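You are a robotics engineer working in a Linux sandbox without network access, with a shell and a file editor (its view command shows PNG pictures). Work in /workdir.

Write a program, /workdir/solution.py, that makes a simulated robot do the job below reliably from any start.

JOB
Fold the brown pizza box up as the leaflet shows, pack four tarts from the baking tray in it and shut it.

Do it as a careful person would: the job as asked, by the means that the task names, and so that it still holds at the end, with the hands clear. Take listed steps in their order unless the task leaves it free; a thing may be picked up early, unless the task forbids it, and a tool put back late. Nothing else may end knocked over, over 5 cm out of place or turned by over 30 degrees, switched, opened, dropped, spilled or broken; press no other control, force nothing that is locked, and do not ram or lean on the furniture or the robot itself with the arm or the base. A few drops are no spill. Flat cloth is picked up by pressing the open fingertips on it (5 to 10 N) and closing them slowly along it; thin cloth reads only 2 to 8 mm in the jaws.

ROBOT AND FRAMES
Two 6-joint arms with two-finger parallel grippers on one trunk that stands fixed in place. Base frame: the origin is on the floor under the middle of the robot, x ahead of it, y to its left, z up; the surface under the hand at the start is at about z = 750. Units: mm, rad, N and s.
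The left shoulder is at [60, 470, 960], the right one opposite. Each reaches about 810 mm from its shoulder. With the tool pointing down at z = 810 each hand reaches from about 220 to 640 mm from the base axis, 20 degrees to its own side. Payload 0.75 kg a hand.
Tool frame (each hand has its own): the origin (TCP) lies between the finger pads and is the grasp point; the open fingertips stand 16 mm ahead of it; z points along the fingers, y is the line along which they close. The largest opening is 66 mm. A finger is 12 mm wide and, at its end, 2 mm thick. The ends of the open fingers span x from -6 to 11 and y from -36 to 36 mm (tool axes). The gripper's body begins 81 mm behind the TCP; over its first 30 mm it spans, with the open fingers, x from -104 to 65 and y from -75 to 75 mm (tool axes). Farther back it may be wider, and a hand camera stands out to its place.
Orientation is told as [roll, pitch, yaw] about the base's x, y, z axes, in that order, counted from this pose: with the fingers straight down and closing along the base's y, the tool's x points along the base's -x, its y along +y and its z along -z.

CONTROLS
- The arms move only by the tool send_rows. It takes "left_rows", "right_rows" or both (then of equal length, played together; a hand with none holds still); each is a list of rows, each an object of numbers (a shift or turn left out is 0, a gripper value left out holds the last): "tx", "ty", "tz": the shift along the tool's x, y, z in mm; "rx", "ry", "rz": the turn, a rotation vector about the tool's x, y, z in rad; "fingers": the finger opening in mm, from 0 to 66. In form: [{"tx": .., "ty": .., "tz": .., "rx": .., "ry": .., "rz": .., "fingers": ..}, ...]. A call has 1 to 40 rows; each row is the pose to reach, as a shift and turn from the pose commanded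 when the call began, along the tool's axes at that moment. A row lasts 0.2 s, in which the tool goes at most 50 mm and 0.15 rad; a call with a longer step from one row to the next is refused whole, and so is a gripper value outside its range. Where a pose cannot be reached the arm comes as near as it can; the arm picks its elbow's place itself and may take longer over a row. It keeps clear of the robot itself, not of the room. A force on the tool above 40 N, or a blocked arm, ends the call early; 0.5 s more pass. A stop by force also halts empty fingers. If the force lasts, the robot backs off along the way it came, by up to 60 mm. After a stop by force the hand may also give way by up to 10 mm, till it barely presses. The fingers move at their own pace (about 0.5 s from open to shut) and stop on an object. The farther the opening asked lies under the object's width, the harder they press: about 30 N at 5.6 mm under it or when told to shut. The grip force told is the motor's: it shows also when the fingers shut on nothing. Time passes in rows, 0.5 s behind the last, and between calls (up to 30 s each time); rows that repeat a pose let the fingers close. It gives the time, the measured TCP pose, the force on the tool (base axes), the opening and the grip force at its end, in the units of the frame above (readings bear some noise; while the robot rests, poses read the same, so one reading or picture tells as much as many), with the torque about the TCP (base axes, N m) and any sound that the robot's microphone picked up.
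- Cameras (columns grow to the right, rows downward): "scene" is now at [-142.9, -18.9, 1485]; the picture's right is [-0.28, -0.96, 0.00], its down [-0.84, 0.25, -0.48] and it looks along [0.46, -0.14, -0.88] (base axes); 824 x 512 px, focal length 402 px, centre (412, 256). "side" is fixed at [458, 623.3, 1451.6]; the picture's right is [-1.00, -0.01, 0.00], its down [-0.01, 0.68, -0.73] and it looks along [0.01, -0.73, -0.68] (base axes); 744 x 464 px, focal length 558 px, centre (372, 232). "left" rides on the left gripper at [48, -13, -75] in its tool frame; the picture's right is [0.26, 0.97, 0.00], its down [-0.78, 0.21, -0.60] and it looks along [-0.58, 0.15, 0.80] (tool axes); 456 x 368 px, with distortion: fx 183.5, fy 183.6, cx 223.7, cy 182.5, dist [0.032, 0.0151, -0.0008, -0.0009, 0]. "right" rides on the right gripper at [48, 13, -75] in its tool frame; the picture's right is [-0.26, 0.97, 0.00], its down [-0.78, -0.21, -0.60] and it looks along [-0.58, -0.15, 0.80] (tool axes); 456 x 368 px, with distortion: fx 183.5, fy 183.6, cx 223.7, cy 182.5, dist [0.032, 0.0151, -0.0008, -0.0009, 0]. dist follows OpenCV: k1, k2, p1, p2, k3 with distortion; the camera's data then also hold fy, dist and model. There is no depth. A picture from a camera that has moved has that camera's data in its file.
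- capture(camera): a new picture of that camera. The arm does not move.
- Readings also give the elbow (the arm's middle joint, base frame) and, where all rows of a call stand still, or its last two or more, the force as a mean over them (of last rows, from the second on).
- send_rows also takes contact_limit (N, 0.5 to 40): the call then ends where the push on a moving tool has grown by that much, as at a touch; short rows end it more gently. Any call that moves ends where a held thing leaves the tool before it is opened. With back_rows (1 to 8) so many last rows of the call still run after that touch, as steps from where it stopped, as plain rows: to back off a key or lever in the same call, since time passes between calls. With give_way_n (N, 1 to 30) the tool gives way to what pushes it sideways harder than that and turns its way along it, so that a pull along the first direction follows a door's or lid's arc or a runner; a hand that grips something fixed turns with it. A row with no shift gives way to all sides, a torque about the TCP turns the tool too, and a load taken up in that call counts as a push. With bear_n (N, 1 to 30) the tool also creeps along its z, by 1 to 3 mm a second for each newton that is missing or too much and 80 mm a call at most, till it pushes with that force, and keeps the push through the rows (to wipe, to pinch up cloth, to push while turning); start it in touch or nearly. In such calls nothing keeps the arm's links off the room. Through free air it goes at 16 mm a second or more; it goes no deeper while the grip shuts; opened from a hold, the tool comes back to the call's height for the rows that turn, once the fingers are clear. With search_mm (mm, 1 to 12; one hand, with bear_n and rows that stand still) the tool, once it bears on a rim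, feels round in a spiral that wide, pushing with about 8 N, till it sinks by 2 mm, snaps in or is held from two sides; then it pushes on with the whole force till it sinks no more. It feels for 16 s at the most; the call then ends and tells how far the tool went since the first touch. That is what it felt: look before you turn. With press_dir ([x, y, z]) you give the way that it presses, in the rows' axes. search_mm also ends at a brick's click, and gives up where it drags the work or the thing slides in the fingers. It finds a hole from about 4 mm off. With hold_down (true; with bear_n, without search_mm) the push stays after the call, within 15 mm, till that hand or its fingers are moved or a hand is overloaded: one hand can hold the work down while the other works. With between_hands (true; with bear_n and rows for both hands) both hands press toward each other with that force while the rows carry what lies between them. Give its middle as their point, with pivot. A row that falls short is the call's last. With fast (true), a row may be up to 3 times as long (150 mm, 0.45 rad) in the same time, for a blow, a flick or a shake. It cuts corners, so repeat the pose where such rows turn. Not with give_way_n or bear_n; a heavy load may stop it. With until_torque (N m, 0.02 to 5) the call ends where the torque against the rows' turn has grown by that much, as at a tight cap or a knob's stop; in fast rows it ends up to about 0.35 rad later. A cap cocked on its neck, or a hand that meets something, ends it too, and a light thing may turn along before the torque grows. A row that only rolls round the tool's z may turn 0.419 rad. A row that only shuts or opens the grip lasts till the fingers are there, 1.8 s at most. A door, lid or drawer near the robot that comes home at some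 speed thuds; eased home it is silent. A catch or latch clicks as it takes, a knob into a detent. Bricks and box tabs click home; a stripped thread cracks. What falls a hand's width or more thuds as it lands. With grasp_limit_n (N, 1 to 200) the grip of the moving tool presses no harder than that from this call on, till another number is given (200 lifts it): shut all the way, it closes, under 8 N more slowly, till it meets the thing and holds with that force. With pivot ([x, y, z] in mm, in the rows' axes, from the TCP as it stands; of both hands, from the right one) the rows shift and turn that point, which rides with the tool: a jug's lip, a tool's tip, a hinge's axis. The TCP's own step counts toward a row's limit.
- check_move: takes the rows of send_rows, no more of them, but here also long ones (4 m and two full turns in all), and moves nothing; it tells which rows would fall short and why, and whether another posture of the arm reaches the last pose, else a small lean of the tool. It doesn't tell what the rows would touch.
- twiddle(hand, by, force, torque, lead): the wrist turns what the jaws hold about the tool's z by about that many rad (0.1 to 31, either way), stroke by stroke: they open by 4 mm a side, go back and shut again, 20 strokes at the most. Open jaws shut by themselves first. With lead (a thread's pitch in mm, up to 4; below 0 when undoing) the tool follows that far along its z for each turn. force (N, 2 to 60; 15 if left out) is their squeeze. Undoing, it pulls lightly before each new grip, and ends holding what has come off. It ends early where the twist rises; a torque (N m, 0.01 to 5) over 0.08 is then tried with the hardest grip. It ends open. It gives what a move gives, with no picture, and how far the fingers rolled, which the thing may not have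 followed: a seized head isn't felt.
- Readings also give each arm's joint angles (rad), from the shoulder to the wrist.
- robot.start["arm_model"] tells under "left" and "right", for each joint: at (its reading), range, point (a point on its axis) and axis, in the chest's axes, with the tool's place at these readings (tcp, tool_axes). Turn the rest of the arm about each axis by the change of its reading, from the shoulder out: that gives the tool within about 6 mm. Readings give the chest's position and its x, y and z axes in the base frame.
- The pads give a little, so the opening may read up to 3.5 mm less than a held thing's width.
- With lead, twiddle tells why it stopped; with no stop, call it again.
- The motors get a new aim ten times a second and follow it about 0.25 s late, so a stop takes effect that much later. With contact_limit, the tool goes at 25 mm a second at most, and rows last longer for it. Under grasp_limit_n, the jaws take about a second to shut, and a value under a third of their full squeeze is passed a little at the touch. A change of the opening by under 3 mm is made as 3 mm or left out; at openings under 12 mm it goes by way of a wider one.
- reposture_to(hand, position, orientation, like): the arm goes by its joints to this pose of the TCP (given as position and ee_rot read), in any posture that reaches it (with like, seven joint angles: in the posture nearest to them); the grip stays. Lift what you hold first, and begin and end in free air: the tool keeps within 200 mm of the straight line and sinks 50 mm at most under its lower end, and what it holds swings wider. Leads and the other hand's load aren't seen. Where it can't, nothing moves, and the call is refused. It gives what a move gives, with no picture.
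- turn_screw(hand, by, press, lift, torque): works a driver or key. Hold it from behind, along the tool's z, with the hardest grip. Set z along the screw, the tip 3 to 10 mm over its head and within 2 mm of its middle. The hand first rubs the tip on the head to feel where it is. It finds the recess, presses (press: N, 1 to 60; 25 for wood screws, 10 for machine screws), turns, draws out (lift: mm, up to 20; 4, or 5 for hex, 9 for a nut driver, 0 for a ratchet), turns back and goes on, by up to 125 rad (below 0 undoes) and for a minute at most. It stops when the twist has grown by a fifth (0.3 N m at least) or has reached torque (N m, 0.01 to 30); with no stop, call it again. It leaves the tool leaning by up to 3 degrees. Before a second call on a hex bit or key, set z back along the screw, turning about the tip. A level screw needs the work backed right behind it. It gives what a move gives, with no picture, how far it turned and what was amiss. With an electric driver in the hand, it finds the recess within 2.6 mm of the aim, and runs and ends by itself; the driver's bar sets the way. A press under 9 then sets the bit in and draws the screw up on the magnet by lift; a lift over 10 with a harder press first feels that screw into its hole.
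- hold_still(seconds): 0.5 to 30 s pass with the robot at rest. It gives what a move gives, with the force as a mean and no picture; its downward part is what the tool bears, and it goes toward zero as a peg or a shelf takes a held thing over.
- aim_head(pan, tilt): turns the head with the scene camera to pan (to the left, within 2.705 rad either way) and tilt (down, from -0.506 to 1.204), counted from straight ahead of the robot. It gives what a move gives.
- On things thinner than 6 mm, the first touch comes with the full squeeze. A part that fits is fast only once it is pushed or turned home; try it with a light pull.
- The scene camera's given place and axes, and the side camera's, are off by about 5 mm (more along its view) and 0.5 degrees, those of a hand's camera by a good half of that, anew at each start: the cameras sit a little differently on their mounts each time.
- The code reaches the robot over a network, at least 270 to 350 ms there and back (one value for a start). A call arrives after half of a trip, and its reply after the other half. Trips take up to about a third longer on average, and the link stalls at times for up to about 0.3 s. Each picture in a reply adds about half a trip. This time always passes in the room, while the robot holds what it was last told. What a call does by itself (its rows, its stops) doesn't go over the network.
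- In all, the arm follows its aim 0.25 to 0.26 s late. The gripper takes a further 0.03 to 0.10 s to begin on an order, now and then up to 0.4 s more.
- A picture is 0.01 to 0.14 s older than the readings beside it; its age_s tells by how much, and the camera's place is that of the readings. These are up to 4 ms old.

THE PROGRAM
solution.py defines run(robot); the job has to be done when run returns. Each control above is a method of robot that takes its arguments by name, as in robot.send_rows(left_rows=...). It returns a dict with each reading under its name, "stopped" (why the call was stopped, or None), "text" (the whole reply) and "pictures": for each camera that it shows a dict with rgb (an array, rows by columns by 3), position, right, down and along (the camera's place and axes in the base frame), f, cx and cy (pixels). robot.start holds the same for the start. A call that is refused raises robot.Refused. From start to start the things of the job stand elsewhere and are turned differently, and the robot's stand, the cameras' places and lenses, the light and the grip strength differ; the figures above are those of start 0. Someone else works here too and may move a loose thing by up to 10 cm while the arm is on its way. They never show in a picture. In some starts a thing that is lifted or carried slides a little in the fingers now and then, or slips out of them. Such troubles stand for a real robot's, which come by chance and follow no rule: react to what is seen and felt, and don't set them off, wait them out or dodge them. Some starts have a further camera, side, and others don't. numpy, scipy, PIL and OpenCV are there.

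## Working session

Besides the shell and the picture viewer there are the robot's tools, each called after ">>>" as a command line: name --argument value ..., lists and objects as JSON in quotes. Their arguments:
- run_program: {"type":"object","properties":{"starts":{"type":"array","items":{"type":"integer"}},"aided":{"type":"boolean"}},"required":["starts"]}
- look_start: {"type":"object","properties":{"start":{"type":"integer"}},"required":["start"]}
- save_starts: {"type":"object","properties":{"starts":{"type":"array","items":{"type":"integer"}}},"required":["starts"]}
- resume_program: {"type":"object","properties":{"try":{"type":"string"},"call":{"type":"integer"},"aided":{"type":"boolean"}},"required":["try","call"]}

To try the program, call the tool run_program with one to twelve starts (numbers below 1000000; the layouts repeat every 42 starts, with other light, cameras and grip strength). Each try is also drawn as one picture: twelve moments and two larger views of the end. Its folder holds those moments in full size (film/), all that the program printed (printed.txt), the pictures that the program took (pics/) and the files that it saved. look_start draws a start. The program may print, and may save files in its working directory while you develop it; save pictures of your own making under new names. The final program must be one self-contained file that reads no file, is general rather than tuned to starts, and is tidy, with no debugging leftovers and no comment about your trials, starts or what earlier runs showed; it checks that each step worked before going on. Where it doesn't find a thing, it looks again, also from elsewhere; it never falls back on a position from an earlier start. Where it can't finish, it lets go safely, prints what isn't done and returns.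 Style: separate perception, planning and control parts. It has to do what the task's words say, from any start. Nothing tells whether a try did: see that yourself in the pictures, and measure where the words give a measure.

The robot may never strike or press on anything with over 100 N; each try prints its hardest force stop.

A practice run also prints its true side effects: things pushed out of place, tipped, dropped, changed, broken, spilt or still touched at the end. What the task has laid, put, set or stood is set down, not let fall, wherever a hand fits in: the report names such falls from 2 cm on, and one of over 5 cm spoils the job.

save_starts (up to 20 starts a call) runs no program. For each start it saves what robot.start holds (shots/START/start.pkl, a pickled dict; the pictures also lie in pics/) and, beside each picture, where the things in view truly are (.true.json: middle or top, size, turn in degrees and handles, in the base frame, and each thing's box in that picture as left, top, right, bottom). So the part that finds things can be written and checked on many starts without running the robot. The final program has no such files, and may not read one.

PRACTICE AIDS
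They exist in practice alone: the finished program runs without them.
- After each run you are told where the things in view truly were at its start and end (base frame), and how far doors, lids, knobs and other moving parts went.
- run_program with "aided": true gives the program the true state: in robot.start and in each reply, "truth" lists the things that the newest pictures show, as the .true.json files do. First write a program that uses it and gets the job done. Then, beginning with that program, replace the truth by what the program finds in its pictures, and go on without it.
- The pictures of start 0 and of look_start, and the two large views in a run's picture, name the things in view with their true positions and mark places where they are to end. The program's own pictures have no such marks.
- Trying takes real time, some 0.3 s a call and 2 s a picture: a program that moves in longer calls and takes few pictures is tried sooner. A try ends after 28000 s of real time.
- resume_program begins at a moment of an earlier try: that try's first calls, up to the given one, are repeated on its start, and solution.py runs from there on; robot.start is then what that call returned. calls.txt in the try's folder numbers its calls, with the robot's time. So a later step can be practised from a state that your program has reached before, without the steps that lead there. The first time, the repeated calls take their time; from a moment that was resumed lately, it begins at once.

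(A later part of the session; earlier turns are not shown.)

View /workdir/v/m.png

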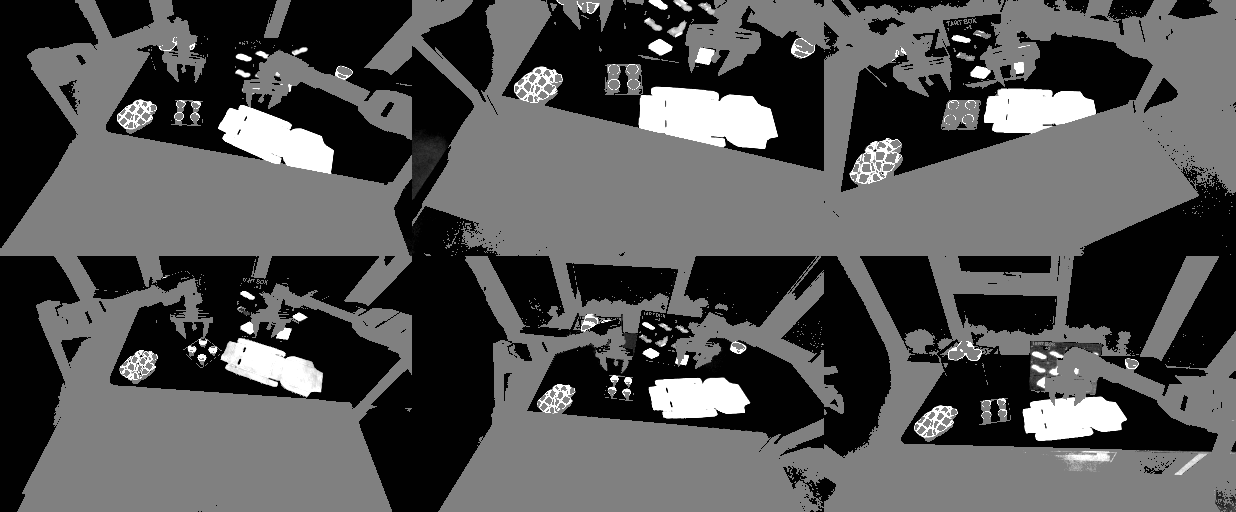

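```bash
cd /workdir && ls src dev runs | head -80 && wc -l src/*.py dev/*.py && cat src/a_geom.py src/b_box.py
```

```text
dev:
armmodel.py
build.py
dry.py
e1.py
e2.py
e3.py
e4.py
e5.py
e6.py
e7.py
e8.py
e9.py
harness.py
kin.py
lib.py
mk.sh
model0.py
mont.py
off.py
summ.py
t.py
t1.py
t2.py
t3.py
t4.py
t5.py
t6.py
t7.py
t8.py
t9.py
util.py
vis.py
x1.py

runs:
002_start0
003_start2
004_start2
005_start2
006_start2
007_start2
008_start2
009_start2
010_start2
011_start0
011_start7

src:
a_geom.py
b_box.py
c_see.py
d_plan.py
e_arm.py
f_job.py
  137 src/a_geom.py
   89 src/b_box.py
  298 src/c_see.py
   50 src/d_plan.py
  146 src/e_arm.py
   56 src/f_job.py
    1 dev/armmodel.py
   13 dev/build.py
   42 dev/dry.py
   21 dev/e1.py
   15 dev/e2.py
   11 dev/e3.py
   21 dev/e4.py
   16 dev/e5.py
   18 dev/e6.py
   14 dev/e7.py
   12 dev/e8.py
   21 dev/e9.py
   79 dev/harness.py
   27 dev/kin.py
  149 dev/lib.py
    3 dev/model0.py
   18 dev/mont.py
   40 dev/off.py
   12 dev/summ.py
   11 dev/t.py
   16 dev/t1.py
   13 dev/t2.py
   36 dev/t3.py
   13 dev/t4.py
    6 dev/t5.py
   24 dev/t6.py
   39 dev/t7.py
   27 dev/t8.py
   10 dev/t9.py
   35 dev/util.py
  161 dev/vis.py
   33 dev/x1.py
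 1733 total
"""Folds a pizza box from its blank, packs four tarts in it and shuts it.

Lengths are in mm and angles in degrees, except joint angles, which are in rad.
The box frame lies on the table under the middle of the box's floor, with y
toward the roll-over front wall and x toward the side far from the robot.
The tip frame has the tool's axes and lies midway between the fingertips.
"""
import math
from collections import namedtuple

import cv2
import numpy as np
from scipy.spatial.transform import Rotation


# ==========================================================================
# Geometry
# ==========================================================================

def sin(degrees):
    return math.sin(math.radians(degrees))


def cos(degrees):
    return math.cos(math.radians(degrees))


def pose(rotation, position):
    frame = np.eye(4)
    frame[:3, :3] = rotation
    frame[:3, 3] = position
    return frame


def shift(x=0.0, y=0.0, z=0.0):
    return pose(np.eye(3), (x, y, z))


def twist(six):
    """The frame with this shift and rotation vector."""
    return pose(Rotation.from_rotvec(np.radians(six[3:6])).as_matrix(), six[:3])


def untwist(frame):
    return np.r_[frame[:3, 3], np.degrees(Rotation.from_matrix(frame[:3, :3]).as_rotvec())]


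def turn(x=0.0, y=0.0, z=0.0):
    return twist([0, 0, 0, x, y, z])


def inv(frame):
    return pose(frame[:3, :3].T, -frame[:3, :3].T @ frame[:3, 3])


def apply(frame, points):
    return np.asarray(points, float) @ frame[:3, :3].T + frame[:3, 3]


def blend(a, b, share):
    return a @ twist(untwist(inv(a) @ b) * share)


def heading(frame):
    return math.degrees(math.atan2(frame[1, 0], frame[0, 0]))


def square_up(columns):
    """The rotation nearest to three measured axes."""
    u, _, v = np.linalg.svd(np.array(columns, float).T)
    return u @ v


def unit(vectors):
    return vectors / (np.linalg.norm(vectors, axis=-1, keepdims=True) + 1e-9)


def slopes(function, at, step=0.02):
    """The Jacobian of a function, by differences."""
    middle = function(at)
    return np.array([(function(at + step * e) - middle) / step for e in np.eye(len(at))]).T


def inside(polygon, points):
    a = np.asarray(polygon, float)
    b = np.roll(a, -1, 0)
    x, y = points[:, :1], points[:, 1:2]
    with np.errstate(all='ignore'):
        crossing = a[:, 0] + (y - a[:, 1]) * (b[:, 0] - a[:, 0]) / (b[:, 1] - a[:, 1])
        return (((a[:, 1] > y) != (b[:, 1] > y)) & (x < crossing)).sum(1) % 2 == 1


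DOWN = turn(y=180)
TIP = shift(3.7, 0, 16)
OPEN = 66.0
TABLE = 750.0


class Chain:
    """One arm's six joints, from the robot's own arm model."""
    USED = [0, 1, 3, 4, 5, 6]

    def __init__(self, model, chest):
        self.zero = np.array(model['at'])[self.USED]
        self.limits = np.array(model['range'])[self.USED]
        self.points = np.array(model['point'])[self.USED] + chest
        self.axes = unit(np.array(model['axis'])[self.USED])
        self.tool = pose(square_up(model['tool_axes']), np.array(model['tcp']) + chest)
        self.shoulder = self.points[1]

    def forward(self, joints):
        """The tool's frame and its Jacobian."""
        frame, axes, points = np.eye(4), [], []
        turns = Rotation.from_rotvec(self.axes * (joints - self.zero)[:, None]).as_matrix()
        for axis, point, rotation in zip(self.axes, self.points, turns):
            axes.append(frame[:3, :3] @ axis)
            points.append(frame[:3, :3] @ point + frame[:3, 3])
            frame = frame @ pose(rotation, point - rotation @ point)
        frame = frame @ self.tool
        return frame, np.vstack([np.cross(axes, frame[:3, 3] - points).T, np.transpose(axes)])

    def frame(self, joints):
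        return self.forward(joints)[0]

    def solve(self, target, joints):
        """The joints nearest to the given ones that reach the target, and what they miss it by."""
        weights = np.array([1, 1, 1, 200, 200, 200.0])
        for _ in range(60):
            frame, jacobian = self.forward(joints)
            rotation = Rotation.from_matrix(target[:3, :3] @ frame[:3, :3].T).as_rotvec()
            error = np.r_[target[:3, 3] - frame[:3, 3], rotation] * weights
            if np.abs(error).max() < 0.02:
                break
            jacobian = jacobian * weights[:, None]
            step = np.linalg.solve(jacobian.T @ jacobian + 9 * np.eye(6), jacobian.T @ error)
            joints = joints + step / max(1, np.abs(step).max() / 0.3)
        return joints, np.abs(error).max()


# ==========================================================================
# The box: panels of the flat blank, each hinged to its parent
# ==========================================================================

CARD = 2.8
WALL = 48.0
SIDES = {'near': -1, 'far': 1}
Panel = namedtuple('Panel', 'parent crease axis outline')


def mirrored(outline):
    return [(-x, y) for x, y in outline[::-1]]


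def blank_panels():
    def across(parent, crease, way, half):
        return Panel(parent, (0, crease), (way, 0), half + mirrored(half))

    panels = {
        'floor': across(None, 0, 1, [(86.5, -91.5), (86.5, 91.5)]),
        'front': across('floor', 91.5, 1, [(86.5, 91.5), (86.5, 139.5)]),
        'top': across('front', 139.5, 1, [(82.5, 139.5), (82.5, 146.4)]),
        'inner': across('top', 146.4, 1, [(82.5, 146.4), (82.5, 191.5), (64, 191.5),
                                          (62, 194), (31, 194), (29, 191.5)]),
        'back': across('floor', -91.5, -1, [(86.5, -139.5), (86.5, -91.5)]),
        'lid': across('back', -139.5, -1, [(82, -312), (82, -139.5)]),
        'flap': across('lid', -312, -1, [(66, -350), (77, -312)]),
    }
    for name, sign in SIDES.items():
        place = list if sign > 0 else mirrored
        side = name + ' side'
        panels[side] = Panel('floor', (86.5 * sign, 0), (0, -sign), place(
            [(86.5, -88), (134.5, -88), (134.5, 88), (86.5, 88)]))
        panels[name + ' front ear'] = Panel(side, (0, 88), (1, 0), place(
            [(89.5, 88), (133, 88), (133, 128), (120, 146.5), (89.5, 146.5)]))
        panels[name + ' back ear'] = Panel(side, (0, -88), (-1, 0), place(
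            [(89.5, -142), (120, -142), (133, -124), (133, -88), (89.5, -88)]))
        panels[name + ' wing'] = Panel('lid', (82 * sign, 0), (0, -sign), place(
            [(82, -303), (121, -291), (121, -187), (109, -168), (95, -153), (82, -147)]))
    return panels


PANELS = blank_panels()
SLOTS = [[(x - 18, 82), (x - 18, 87), (x + 18, 87), (x + 18, 82)] for x in (47, -47)]


def panel_frames(folds):
    """For each panel, the map from the flat blank's coordinates to the box frame."""
    frames = {None: np.eye(4)}
    for name, panel in PANELS.items():
        hinge = np.array([*panel.crease, CARD / 2])
        rotation = turn(*np.multiply(panel.axis, folds.get(name, 0.0)))[:3, :3]
        frames[name] = frames[panel.parent] @ pose(rotation, hinge - rotation @ hinge)
    del frames[None]
    return frames


def edge_samples(gap=5.0):
    """Rows of panel number, place and direction along all edges of the blank."""
    rows = []
    for number, (name, panel) in enumerate(PANELS.items()):
        for outline in [panel.outline] + (SLOTS if name == 'floor' else []):
            corners = np.array(outline, float)
            for a, b in zip(corners, np.roll(corners, -1, 0)):
                count = int(np.linalg.norm(b - a) / gap + 0.1)
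                rows += [(number, *(a + (i + 0.5) / count * (b - a)), *unit(b - a)) for i in range(count)]
    return np.array(rows)


EDGES = edge_samples()


def ray_hits(frames, eye, points):
    """Per panel and point, where the ray through the point meets the panel: 1 at the point, inf if never."""
    hits = np.full((len(PANELS), len(points)), np.inf)
    for number, (name, panel) in enumerate(PANELS.items()):
        back = inv(frames[name])
        start = apply(back, eye)
        way = apply(back, points) - start
        with np.errstate(all='ignore'):
            share = (CARD / 2 - start[2]) / way[:, 2]
            spot = start + share[:, None] * way
        met = (share > 0) & inside(panel.outline, spot)
        for slot in SLOTS if name == 'floor' else []:
            met &= ~inside(slot, spot)
        hits[number, met] = share[met]
    return hits
```

```bash
cd /workdir && cat src/c_see.py
```

```text
# ==========================================================================
# Perception
# ==========================================================================

class View:
    """One picture with its camera."""

    def __init__(self, picture):
        self.frame = pose(square_up([picture[k] for k in ('right', 'down', 'along')]), picture['position'])
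        self.focal = np.array([picture['f'], picture.get('fy', picture['f'])])
        self.centre = np.array([picture['cx'], picture['cy']]) - 0.5
        self.distortion = np.array(picture.get('dist', np.zeros(5)), float)
        self.image = cv2.GaussianBlur(np.asarray(picture['rgb'], np.float32), (0, 0), 0.6)
        self.size = np.array(self.image.shape[1::-1])
        self.blinds = []

    def project(self, points):
        depth = np.maximum(points[..., 2], 1e-3)
        x, y = points[..., 0] / depth, points[..., 1] / depth
        k1, k2, p1, p2, k3 = self.distortion
        r2 = np.minimum(x * x + y * y, 9)
        k = 1 + r2 * (k1 + r2 * (k2 + r2 * k3))
        bent = [x * k + 2 * p1 * x * y + p2 * (r2 + 2 * x * x), y * k + p1 * (r2 + 2 * y * y) + 2 * p2 * x * y]
        return np.clip(np.stack(bent, -1) * self.focal + self.centre, -9999, 9999)

    def mask_fingers(self, mount, width):
        """Notes, for each finger, the planes through the camera that bound what it hides."""
        back = inv(mount)
        self.blinds = []
        for sign in (1, -1):
            within = apply(back, (2, sign * (width / 2 + 5), 0))
            planes = [np.cross(apply(back, start), back[:3, :3] @ way)
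                      for start, way, _, _ in finger_lines(sign, width)]
            self.blinds.append(unit(np.array([plane * np.sign(plane @ within) for plane in planes])))

    def shows(self, points, margin=3):
        pixels = self.project(points)
        shown = (points[..., 2] > 20) & ((pixels > margin) & (pixels < self.size - 1 - margin)).all(-1)
        for planes in self.blinds:
            shown &= (unit(points) @ planes.T).min(-1) < -margin / self.focal[0]
        return shown

    def sample(self, pixels, image=None):
        pixels = pixels.astype(np.float32)
        return cv2.remap(self.image if image is None else image, pixels[..., 0], pixels[..., 1], cv2.INTER_LINEAR)

    def normals(self, points, along, outward):
        """Pixels of edge points, the edges' outward normals there, and their pixels per mm."""
        pixels = self.project(points)
        run = self.project(points + along) - pixels
        normal = unit(run[:, ::-1] * (1, -1))
        normal *= np.sign(np.sum(normal * (self.project(points + outward) - pixels), 1))[:, None]
        return pixels, normal, np.linalg.norm(run, axis=1)


def warmth(colour):
    return (colour[..., 0] - colour[..., 2]) / (colour[..., 0] + colour[..., 2] + 30)


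def brightness(colour):
    return colour.sum(-1)


def card_to_ground(inner, outer):
    """How clearly brown card gives way to a paler, colder ground."""
    likely = ((brightness(outer) > 0.62 * brightness(inner)) & (brightness(inner) > 40)
              & (inner[..., 2] > 0.3 * inner[..., 0]))
    return likely * (warmth(inner) - warmth(outer)) / 0.07


def dark_to_light(inner, outer):
    return (brightness(outer) - brightness(inner)) / (brightness(outer) + brightness(inner) + 30) / 0.25


def find_edges(view, pixels, normals, reach, contrast):
    """Offsets along the normals of the clearest steps in colour, and whether each is clear enough."""
    steps = np.arange(-reach - 3, reach + 3.01, 0.5)
    profile = view.sample(pixels[:, None] + normals[:, None] * steps[None, :, None])
    smooth = cv2.blur(profile, (3, 1))
    inner, outer, steps = smooth[:, 1:-11], smooth[:, 11:-1], steps[6:-6]
    score = contrast(inner, outer) * (1 - 0.4 * (steps / reach) ** 2)
    rows, best = np.arange(len(pixels)), score.argmax(1)
    inner, outer = inner[rows, best], outer[rows, best]
    window = profile[rows[:, None], best[:, None] + np.arange(1, 12)]
    mix = np.einsum('nkc,nc->nk', window - outer[:, None], inner - outer)
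    mix /= np.sum((inner - outer) ** 2, 1)[:, None] + 1e-6
    return steps[best] - 2.75 + 0.5 * np.clip(mix, 0, 1).sum(1), score[rows, best] > 1


def robust_step(jacobian, offsets, found, scale, prior, at):
    """A step that moves edges onto their offsets, the pictures' information, and what is left over."""
    step = np.zeros(len(at))
    for _ in range(6):
        weights = found / (1 + ((offsets - jacobian @ step) / scale) ** 2) ** 2 / (3 * scale ** 2)
        information = jacobian.T @ (jacobian * weights[:, None])
        step = np.linalg.solve(information + prior, jacobian.T @ (weights * offsets) - prior @ at)
    return step, information, offsets - jacobian @ step


def finger_lines(sign, width):
    """The outline of a fingertip in the tool frame: each line's start, way, outward side and clear stretch."""
    return (((8.8, sign * (width / 2 + 1), 16), (0.163, sign * 0.567, -1), (1, 0, 0), range(2, 23, 2)),
            ((-1.3, sign * width / 2, 16), (1, 0, 0), (0, -sign, 0), range(2, 9)),
            ((-1.3, sign * width / 2, 16), (-0.35, sign * 0.095, -1), (-1, 0, 0), range(2, 23, 2)))


def find_mount(view, stated):
    """Where a hand camera sits on its tool, from the open fingertips in its picture; None if unclear."""
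    rows = [(np.add(start, np.multiply(way, s)), way, outward)
            for sign in (1, -1) for start, way, outward, stretch in finger_lines(sign, OPEN) for s in stretch]
    points, along, outward = np.array(rows, float).transpose(1, 0, 2)
    back, offset = inv(stated), np.zeros(3)
    for reach in (14, 8, 4, 3):
        pixels, normals, _ = view.normals(apply(back, points - offset), along @ stated[:3, :3],
                                          outward @ stated[:3, :3])
        offsets, found = find_edges(view, pixels, normals, reach, dark_to_light)
        jacobian = slopes(lambda x: np.sum(view.project(apply(back, points - x)) * normals, 1), offset)
        step, _, left = robust_step(jacobian, offsets, found, max(0.6, reach / 3), np.eye(3) / 25, offset)
        offset += step
    good = (found & (np.abs(left) < 0.8)).reshape(2, -1).mean(1)
    return shift(*offset) @ stated if good.min() > 0.7 else None


def tint(view):
    """Each pixel's warmth over that of the white table, and its brightness as a share of the table's."""
    blue = view.image[..., 2]
    table = np.median(view.image[blue >= np.percentile(blue, 88)], axis=0)
    return warmth(view.image) - warmth(table), brightness(view.image) / brightness(table)


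def card_map(view):
    """1 where the picture shows card, -1 where it shows the table, 0 where it shows something else."""
    warm, light = tint(view)
    card = np.clip((warm - 0.1) / 0.04, -1, 1)
    return (card * np.where(card > 0, (warm < 0.33) & (light > 0.15), light > 0.5)).astype(np.float32)


def box_probes(eye, folds):
    """Points on the card (sign 1) and on the table round it (sign -1), as seen from an eye in the box frame."""
    frames = panel_frames(folds)
    grid = np.mgrid[-170:171:17, -385:230:17].reshape(2, -1).T.astype(float)
    ring = np.array([(cos(a), sin(a), 0) for a in range(0, 360, 45)])
    on_card = np.vstack([apply(frames[name], np.insert(grid[inside(panel.outline, grid)], 2, CARD, 1))
                         for name, panel in PANELS.items()])
    ground = np.insert(grid, 2, 0, 1)

    def covered(points, radius):
        return np.array([np.isfinite(ray_hits(frames, eye, points + radius * r).min(0)) for r in ring])

    on_card = on_card[covered(on_card, 4).all(0) & ~covered(on_card, 40).all(0)]
    ground = ground[~covered(ground, 4).any(0) & covered(ground, 32).any(0)]
    return np.vstack([on_card, ground]), np.r_[np.ones(len(on_card)), -np.ones(len(ground))]


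def search_box(view, camera, guess, folds, reach, reach_turn):
    """The box's frame on the table that best explains where the picture shows card, and how well (up to 1)."""
    card, back = card_map(view), inv(camera)
    best = None
    for gap, gap_turn in ((14, 7), (4, 2)):
        points, signs = box_probes(apply(inv(guess), camera[:3, 3]), folds)
        line = np.arange(-(reach // gap), reach // gap + 1) * gap
        moves = np.array([(x, y, 0) for x in line for y in line], float)
        best = (-np.inf,)
        for angle in np.arange(-(reach_turn // gap_turn), reach_turn // gap_turn + 1) * gap_turn:
            turned = guess @ turn(z=angle)
            seen = apply(back @ turned, points) + (moves @ back[:3, :3].T)[:, None]
            shown = view.shows(seen)
            votes = (view.sample(view.project(seen), card) * shown) @ signs
            scores = votes / (shown.sum(1) + 40) - np.linalg.norm(moves, axis=1) * 2e-4 - abs(angle) * 4e-4
            if scores.max() > best[0]:
                best = scores.max(), shift(*moves[scores.argmax()]) @ turned
        guess, reach, reach_turn = best[1], 16, 8
    return guess, best[0]


Outline = namedtuple('Outline', 'panels points pixels normals')


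def box_outline(view, seen_at, folds):
    """The card's edges that should stand out against the table; seen_at is the box in the camera's frame."""
    frames = panel_frames(folds)
    panels = EDGES[:, 0].astype(int)
    maps = np.array(list(frames.values()))[panels]
    flat = np.c_[EDGES[:, 1:3], np.full(len(panels), CARD / 2)]
    points = np.einsum('nij,nj->ni', maps[:, :3, :3], flat) + maps[:, :3, 3]
    along, face = np.einsum('nij,nj->ni', maps[:, :3, :2], EDGES[:, 3:5]), maps[:, :3, 2]
    eye = inv(seen_at)[:3, 3]
    distance = np.linalg.norm(points - eye, axis=1)
    outward = unit(np.cross(along, points - eye))
    outward *= np.sign(np.sum(outward * np.cross(along, face), 1))[:, None]
    hits = ray_hits(frames, eye, points)
    hits[panels, np.arange(len(panels))] = np.inf
    good = hits.min(0) > 1 - 2.5 / distance
    skin = np.sign(np.sum(outward * face, 1)) * CARD / 2
    flat[:, 2] += skin
    points += face * skin[:, None]
    pixel = distance / view.focal[0]
    for gap in (1.5, 3.5):
        good &= np.isinf(ray_hits(frames, eye, points + outward * (gap * pixel)[:, None]).min(0))
    points = apply(seen_at, points)
    pixels, normals, scale = view.normals(points, along @ seen_at[:3, :3].T, outward @ seen_at[:3, :3].T)
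    good &= view.shows(points, 4) & (scale * pixel > 0.25)
    return Outline(panels[good], flat[good], pixels[good], normals[good])


Fit = namedtuple('Fit', 'seen_at folds spreads information matched missed')


def fit_box(view, seen_at, pivot, doubt, folds, spreads, reaches=(22, 14, 9, 5, 3, 3)):
    """Adjusts the box's place in the camera's frame (as a twist about the pivot, with covariance
    doubt) and the folds named in spreads, till the outline lies on the picture's edges."""
    names = list(spreads)
    prior = np.diag([0.0] * 6 + [spreads[name] ** -2.0 for name in names])
    prior[:6, :6] = np.linalg.inv(doubt)
    change = np.zeros(len(prior))

    def state(x):
        bent = {name: folds.get(name, 0.0) + by for name, by in zip(names, x[6:])}
        return pivot @ twist(x) @ inv(pivot) @ seen_at, {**folds, **bent}

    def across(x):
        place, bent = state(x)
        maps = (place @ np.array(list(panel_frames(bent).values())))[outline.panels]
        points = np.einsum('nij,nj->ni', maps[:, :3, :3], outline.points) + maps[:, :3, 3]
        return np.sum(view.project(points) * outline.normals, 1)

    for reach in reaches:
        outline = box_outline(view, *state(change))
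        if len(outline.panels) < 12:
            return None
        offsets, found = find_edges(view, outline.pixels, outline.normals, reach, card_to_ground)
        step, information, left = robust_step(slopes(across, change), offsets, found,
                                              max(0.8, reach / 4), prior, change)
        change = change + step
    matched = found & (np.abs(left) < 1.5)
    lit = brightness(view.sample(outline.pixels[:, None] + outline.normals[:, None] * [[[-3], [3]]]))
    hidden = lit[:, 1] < 0.65 * np.median(lit[:, 0])
    total = np.linalg.inv(information + prior)
    return Fit(*state(change), dict(zip(names, np.sqrt(np.diag(total))[6:])),
               np.linalg.inv(total[:6, :6]) - prior[:6, :6], int(matched.sum()), int((~matched & ~hidden).sum()))


class Calibration:
    """A Kalman filter over an arm's joint offsets (6), its tool offset (6) and the box's place (x, y, z, yaw)."""
    STRAY = np.diag(np.square([0.8, 0.8, 0.8, 0.25, 0.25, 0.25]))

    def __init__(self, chain, mount):
        self.chain, self.mount = chain, mount
        self.state = np.r_[np.zeros(14), TABLE, 0]
        self.doubt = np.diag(np.square([0.5, 1, 1.5, 2.5, 2.5, 3, 10, 10, 6, 2, 2, 2, 0, 0, 1.5, 0]))
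        home = chain.frame(chain.zero)
        self.correct(lambda x: (self.tool(chain.zero, x) - home)[:3, 3], np.eye(3) * 5.0 ** 2)

    def tool(self, joints, state=None):
        state = self.state if state is None else state
        return self.chain.frame(joints + np.radians(state[:6])) @ twist(state[6:12])

    def joints(self, tool, near):
        """The joint readings at which the tool truly is at this frame, and what they miss it by."""
        offsets = np.radians(self.state[:6])
        joints, miss = self.chain.solve(tool @ inv(twist(self.state[6:12])), near + offsets)
        return joints - offsets, miss

    def box(self, state=None):
        state = self.state if state is None else state
        return shift(*state[12:15]) @ turn(z=state[15])

    def expect_box(self, frame, spread, spread_turn):
        loose = [12, 13, 15]
        self.state[loose] = frame[0, 3], frame[1, 3], heading(frame)
        self.doubt[loose] = self.doubt[:, loose] = 0
        self.doubt[loose, loose] = np.square([spread, spread, spread_turn])

    def box_from_tool(self, joints, state=None):
        return inv(self.tool(joints, state)) @ self.box(state)

    def predict(self, joints):
        """The box in the camera's frame, and the covariance of that as a twist about the tool."""
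        now = self.box_from_tool(joints)
        jacobian = slopes(lambda x: untwist(self.box_from_tool(joints, x) @ inv(now)), self.state)
        return inv(self.mount) @ now, jacobian @ self.doubt @ jacobian.T + self.STRAY

    def update(self, joints, fit):
        seen = self.mount @ fit.seen_at
        noise = np.linalg.inv(fit.information + 1e-5 * np.eye(6)) + self.STRAY
        self.correct(lambda x: untwist(self.box_from_tool(joints, x) @ inv(seen)), noise)

    def correct(self, error, noise):
        state = self.state
        for _ in range(3):
            jacobian = slopes(error, state)
            gain = self.doubt @ jacobian.T @ np.linalg.inv(jacobian @ self.doubt @ jacobian.T + noise)
            state = self.state - gain @ (error(state) + jacobian @ (self.state - state))
        self.state = state
        self.doubt = self.doubt - gain @ jacobian @ self.doubt
        self.doubt = (self.doubt + self.doubt.T) / 2
```

```bash
cd /workdir && cat src/d_plan.py src/e_arm.py src/f_job.py
```

```text
# ==========================================================================
# Planning
# ==========================================================================

# A tip frame, the opening, the downward force and how far along the tool's y that force acts.
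Step = namedtuple('Step', 'tip fingers press lever', defaults=(None, 0.0, 0.0))
PRESS = 9.0


class Pinch:
    """Poses for folding a flap that lies on the table: the inner fingertip presses on the parent
    panel, inset from the crease, while the outer one works the flap.  The crease frame lies on
    the table with y toward the flap."""

    def __init__(self, crease, length, flipped, inset):
        self.crease, self.length, self.inset = crease, length, inset
        self.flip = turn(z=180 * flipped)
        self.sign = -1 if flipped else 1

    def step(self, roll, width, press=PRESS, rise=0.0, back=0.0, squeeze=0.0):
        anchor = shift(0, -self.inset, CARD + rise + 2 * sin(max(roll, 0)))
        tip = self.crease @ anchor @ turn(x=roll) @ shift(0, width / 2, back) @ DOWN @ self.flip
        return Step(tip, width - squeeze, press, -self.sign * width / 2)

    def lower(self, height):
        return [self.step(-2, OPEN, 0, rise) for rise in (height / 2 + 6, 12, 5)] + [self.step(-2, OPEN)] * 2

    def lift(self, angle, roll):
        """Nips the flap's edge and rolls about the inner fingertip, which carries the edge up."""
        depth = self.length * sin(angle)
        steps = []
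        for now in [-2, -2, -2] + list(np.linspace(3, roll, int(roll / 6) + 1)):
            rise = min(depth + self.inset * sin(now), 0.75 * self.length)
            width = math.sqrt(self.length ** 2 - rise ** 2) + self.inset * cos(now) - 0.095 * depth
            steps.append(self.step(now, width - 2, squeeze=3))
        return steps

    def sweep(self, start, angle):
        """Takes the outer fingertip from a roll and opening onto an arc round the crease, and along it."""
        radius = min(0.6 * self.length, 0.62 * self.inset)

        def on_arc(at):
            x, z = self.inset + radius * cos(at) + CARD / 2 * sin(at), radius * sin(at) - CARD * cos(at)
            return math.degrees(math.atan2(z, x)), math.hypot(x, z)

        first = np.array(on_arc(120))
        path = list(np.linspace(start, first, 7)[1:]) + [on_arc(at) for at in np.linspace(120, angle, 6)[1:]]
        return [self.step(*place) for place in path]


# ==========================================================================
# Control: one arm
# ==========================================================================

class Failure(Exception):
    """A step that could not be done."""


class Arm:
    """Moves the fingertips to true poses, with the joints' lag and give allowed for."""
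    STIFFNESS = np.array([80.0, 270, 230, 55, 80, 10])
    ROW_SHIFT, ROW_TURN = 42.0, 7.5

    def __init__(self, robot, name):
        self.robot, self.name, self.reply = robot, name, robot.start
        self.chain = Chain(robot.start['arm_model'][name], np.array(robot.start['chest position']))
        stated = inv(self.read_pose()) @ View(robot.start['pictures'][name]).frame
        self.stated_mount = stated
        self.calibration = Calibration(self.chain, stated)
        self.way = np.zeros(6)
        self.aim = self.joints()
        self.sent = None

    def reading(self, key):
        return self.reply[f'{self.name}_{key}']

    def read_pose(self):
        rotation = Rotation.from_euler('xyz', self.reading('ee_rot')).as_matrix()
        return pose(rotation @ DOWN[:3, :3], self.reading('position'))

    def joints(self):
        return self.chain.solve(self.read_pose(), np.array(self.reading('joint angles'))[Chain.USED])[0]

    def tip(self, joints=None):
        return self.calibration.tool(self.joints() if joints is None else joints) @ TIP

    def picture(self):
        view = View(self.robot.capture(camera=self.name)['pictures'][self.name])
        if self.calibration.mount is self.stated_mount and self.reading('width') > OPEN - 1:
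            mount = find_mount(view, self.stated_mount)
            self.calibration.mount = self.stated_mount if mount is None else mount
        view.mask_fingers(self.calibration.mount, self.reading('width'))
        return view

    def solve(self, tip, near):
        return self.calibration.joints(tip @ inv(TIP), near)

    def posture(self, tip):
        """The elbow-up joints for a tip frame, with the wrist's roll nearest to its middle; None if out of reach."""
        away = tip[:2, 3] - self.chain.shoulder[:2]
        bearing = math.atan2(away[1], away[0])
        roll = (bearing - math.radians(heading(tip @ DOWN)) + math.pi) % (2 * math.pi) - math.pi
        joints, miss = self.solve(tip, np.array([bearing, 0.5, 1.5, 0, 1.2, roll]))
        low, high = self.chain.limits.T
        return joints if miss < 0.5 and joints[2] > 0.4 and (joints > low + 0.05).all() and (
            joints < high - 0.05).all() else None

    def lag(self, joints):
        """How far the command must lead the joints, given the way that each last went."""
        tool = self.chain.frame(joints)
        lever = np.linalg.norm((tool[:3, 3] - 150 * tool[:3, 2] - self.chain.shoulder)[:2])
        rising, falling = np.array([4, -2, 3, 6, 5, 5]), np.array([-4, -0.065 * lever, -15, -6, -6, -5])
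        return (rising * (1 + self.way) + falling * (1 - self.way)) / 2000

    def command(self, joints, step):
        """The pose to send so that the joints come to these angles and the tips press as asked."""
        self.way = np.clip(self.way + (joints - self.aim) / 0.002, -1, 1)
        self.aim = joints
        tool, jacobian = self.chain.forward(joints)
        force = np.array([0, 0, -step.press])
        lever = tool[:3, :3] @ (TIP[:3, 3] + (0, step.lever, 0))
        torque = jacobian.T @ np.r_[force, np.cross(lever, force)] / 1000
        return self.chain.frame(joints + self.lag(joints) + torque / self.STIFFNESS)

    def settle(self):
        """In free air, gives the arm an absolute command, from which rows can be counted."""
        target = self.command(self.joints(), Step(None))
        angles = Rotation.from_matrix((target @ DOWN)[:3, :3]).as_euler('xyz')
        self.reply = self.robot.reposture_to(hand=self.name, position=target[:3, 3].tolist(),
                                             orientation=angles.tolist())
        self.sent, self.in_step = target, True

    def follow(self, steps, **options):
        """Runs the steps; where the grip merely lost what it pinched, it goes on with the rest."""
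        rows, last = [], self.sent
        for step in steps:
            joints, miss = self.solve(step.tip, self.aim)
            if miss > 2:
                raise Failure(f'a pose is out of the {self.name} arm\'s reach')
            target = self.command(joints, step)
            rows += [(target, step.fingers)]
        while rows:
            rows = self.send(rows, options)

    def send(self, rows, options):
        """Sends the first rows in one call and returns those that are still to do."""
        spread, last = [], self.sent
        for target, fingers in rows:
            change = untwist(inv(last) @ target)
            count = math.ceil(max(np.linalg.norm(change[:3]) / 48, np.linalg.norm(change[3:]) / 8.4, 1e-6))
            spread += [(blend(last, target, (i + 1) / count), fingers) for i in range(count)]
            last = target
        now = spread[:40]
        message = []
        for target, fingers in now:
            change = untwist(inv(self.sent) @ target)
            row = dict(zip(('tx', 'ty', 'tz', 'rx', 'ry', 'rz'), [*change[:3], *np.radians(change[3:])]))
            message.append({**row, **({} if fingers is None else {'fingers': fingers})})
        message = [{key: float(value) for key, value in row.items()} for row in message]
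        self.reply = self.robot.send_rows(**{self.name + '_rows': message}, **options)
        reason = self.reply['stopped']
        if not reason:
            self.sent = now[-1][0]
            return spread[40:]
        print('   STOP', reason[:90])
        self.sent, self.in_step = self.read_pose(), False
        if 'left the tool' not in reason:
            self.aim = self.joints()
            raise Failure(f'the {self.name} arm was {reason}')
        return spread[int(reason.split('row')[1].split()[0]):]

    def route(self, tip, fingers=None):
        """Steps along the straight line to a tip frame, turning the way that the wrist allows."""
        goal = self.posture(tip)
        if goal is None:
            raise Failure(f'a pose is out of the {self.name} arm\'s reach')
        begin, start = self.aim, self.tip(self.aim)
        turns = [self.tip(begin + share * (goal - begin)) for share in np.linspace(0, 1, 9)]
        angle = sum(np.linalg.norm(untwist(inv(a) @ b)[3:]) for a, b in zip(turns, turns[1:]))
        count = math.ceil(max(np.linalg.norm(tip[:3, 3] - start[:3, 3]) / self.ROW_SHIFT, angle / self.ROW_TURN, 1))
        steps = []
        for share in np.arange(1, count + 1) / count:
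            frame = self.tip(begin + share * (goal - begin))
            frame[:3, 3] = start[:3, 3] + share * (tip[:3, 3] - start[:3, 3])
            steps.append(Step(frame, fingers))
        return steps + steps[-1:]

    def travel(self, tip, fingers=None):
        if self.sent is None or not self.in_step:
            self.settle()
        self.follow(self.route(tip, fingers))

    def wait(self, seconds):
        self.reply = self.robot.hold_still(seconds=seconds)


# ==========================================================================
# Control: the job
# ==========================================================================

class Job:
    HOVER = 70.0

    def __init__(self, robot):
        self.robot = robot
        self.right, self.left = Arm(robot, 'right'), Arm(robot, 'left')
        self.box = None
        self.folds = {}
        self.spreads = {}

    def look(self, guesses=({},), spread=8.0, spread_turn=3.0, arm=None):
        """Measures the box from where the hand is, trying each guess of the changed folds."""
        arm = arm or self.right
        view, joints, calibration = arm.picture(), arm.joints(), arm.calibration
        if calibration.mount is arm.stated_mount and arm.reading('width') > OPEN - 1:
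            mount = find_mount(view, arm.stated_mount)
            calibration.mount = calibration.mount if mount is None else mount
        if spread:
            calibration.expect_box(self.box, spread, spread_turn)
        seen_at, doubt = calibration.predict(joints)
        fits = [fit_box(view, seen_at, inv(calibration.mount), doubt, {**self.folds, **guess},
                        {**self.spreads, **{name: 12.0 for name in guess}}) for guess in guesses]
        fit = max(filter(None, fits), key=lambda f: f.matched - f.missed, default=None)
        if fit is None or fit.matched < 25:
            raise Failure('the box is not where it was expected')
        calibration.update(joints, fit)
        self.box = calibration.tool(joints) @ calibration.mount @ fit.seen_at
        self.folds = fit.folds
        self.spreads = {name: max(value, 1.5) for name, value in fit.spreads.items()}
        return fit

    def level_box(self):
        return shift(*self.box[:3, 3]) @ turn(z=heading(self.box))

    def drag(self, goal):
        grip = shift(0, -20, CARD) @ DOWN
        self.right.travel(self.box @ shift(z=self.HOVER) @ grip, OPEN)
        self.look()
        start = self.level_box()
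        steps = [Step(start @ shift(z=rise) @ grip) for rise in (40, 15, 5)]
        count = int(max(np.linalg.norm((goal - start)[:2, 3]) / 12, abs(heading(inv(start) @ goal)) / 3)) + 1
        for share in [0, 0] + list(np.arange(1, count + 1) / count) + [1, 1]:
            frame = shift(*(start[:3, 3] + share * (goal - start)[:3, 3] * (1, 1, 0)))
            frame = frame @ turn(z=heading(start) + share * heading(inv(start) @ goal))
            steps.append(Step(frame @ grip, OPEN, 7.0))
        self.right.follow(steps)
        self.box = self.right.tip() @ inv(grip)
        self.box = shift(*self.box[:2, 3], start[2, 3]) @ turn(z=heading(self.box))
        self.right.follow([Step(self.box @ shift(z=rise) @ grip) for rise in (5, 30, 70, 110, 110)])
        self.look(spread=10, spread_turn=8)
```

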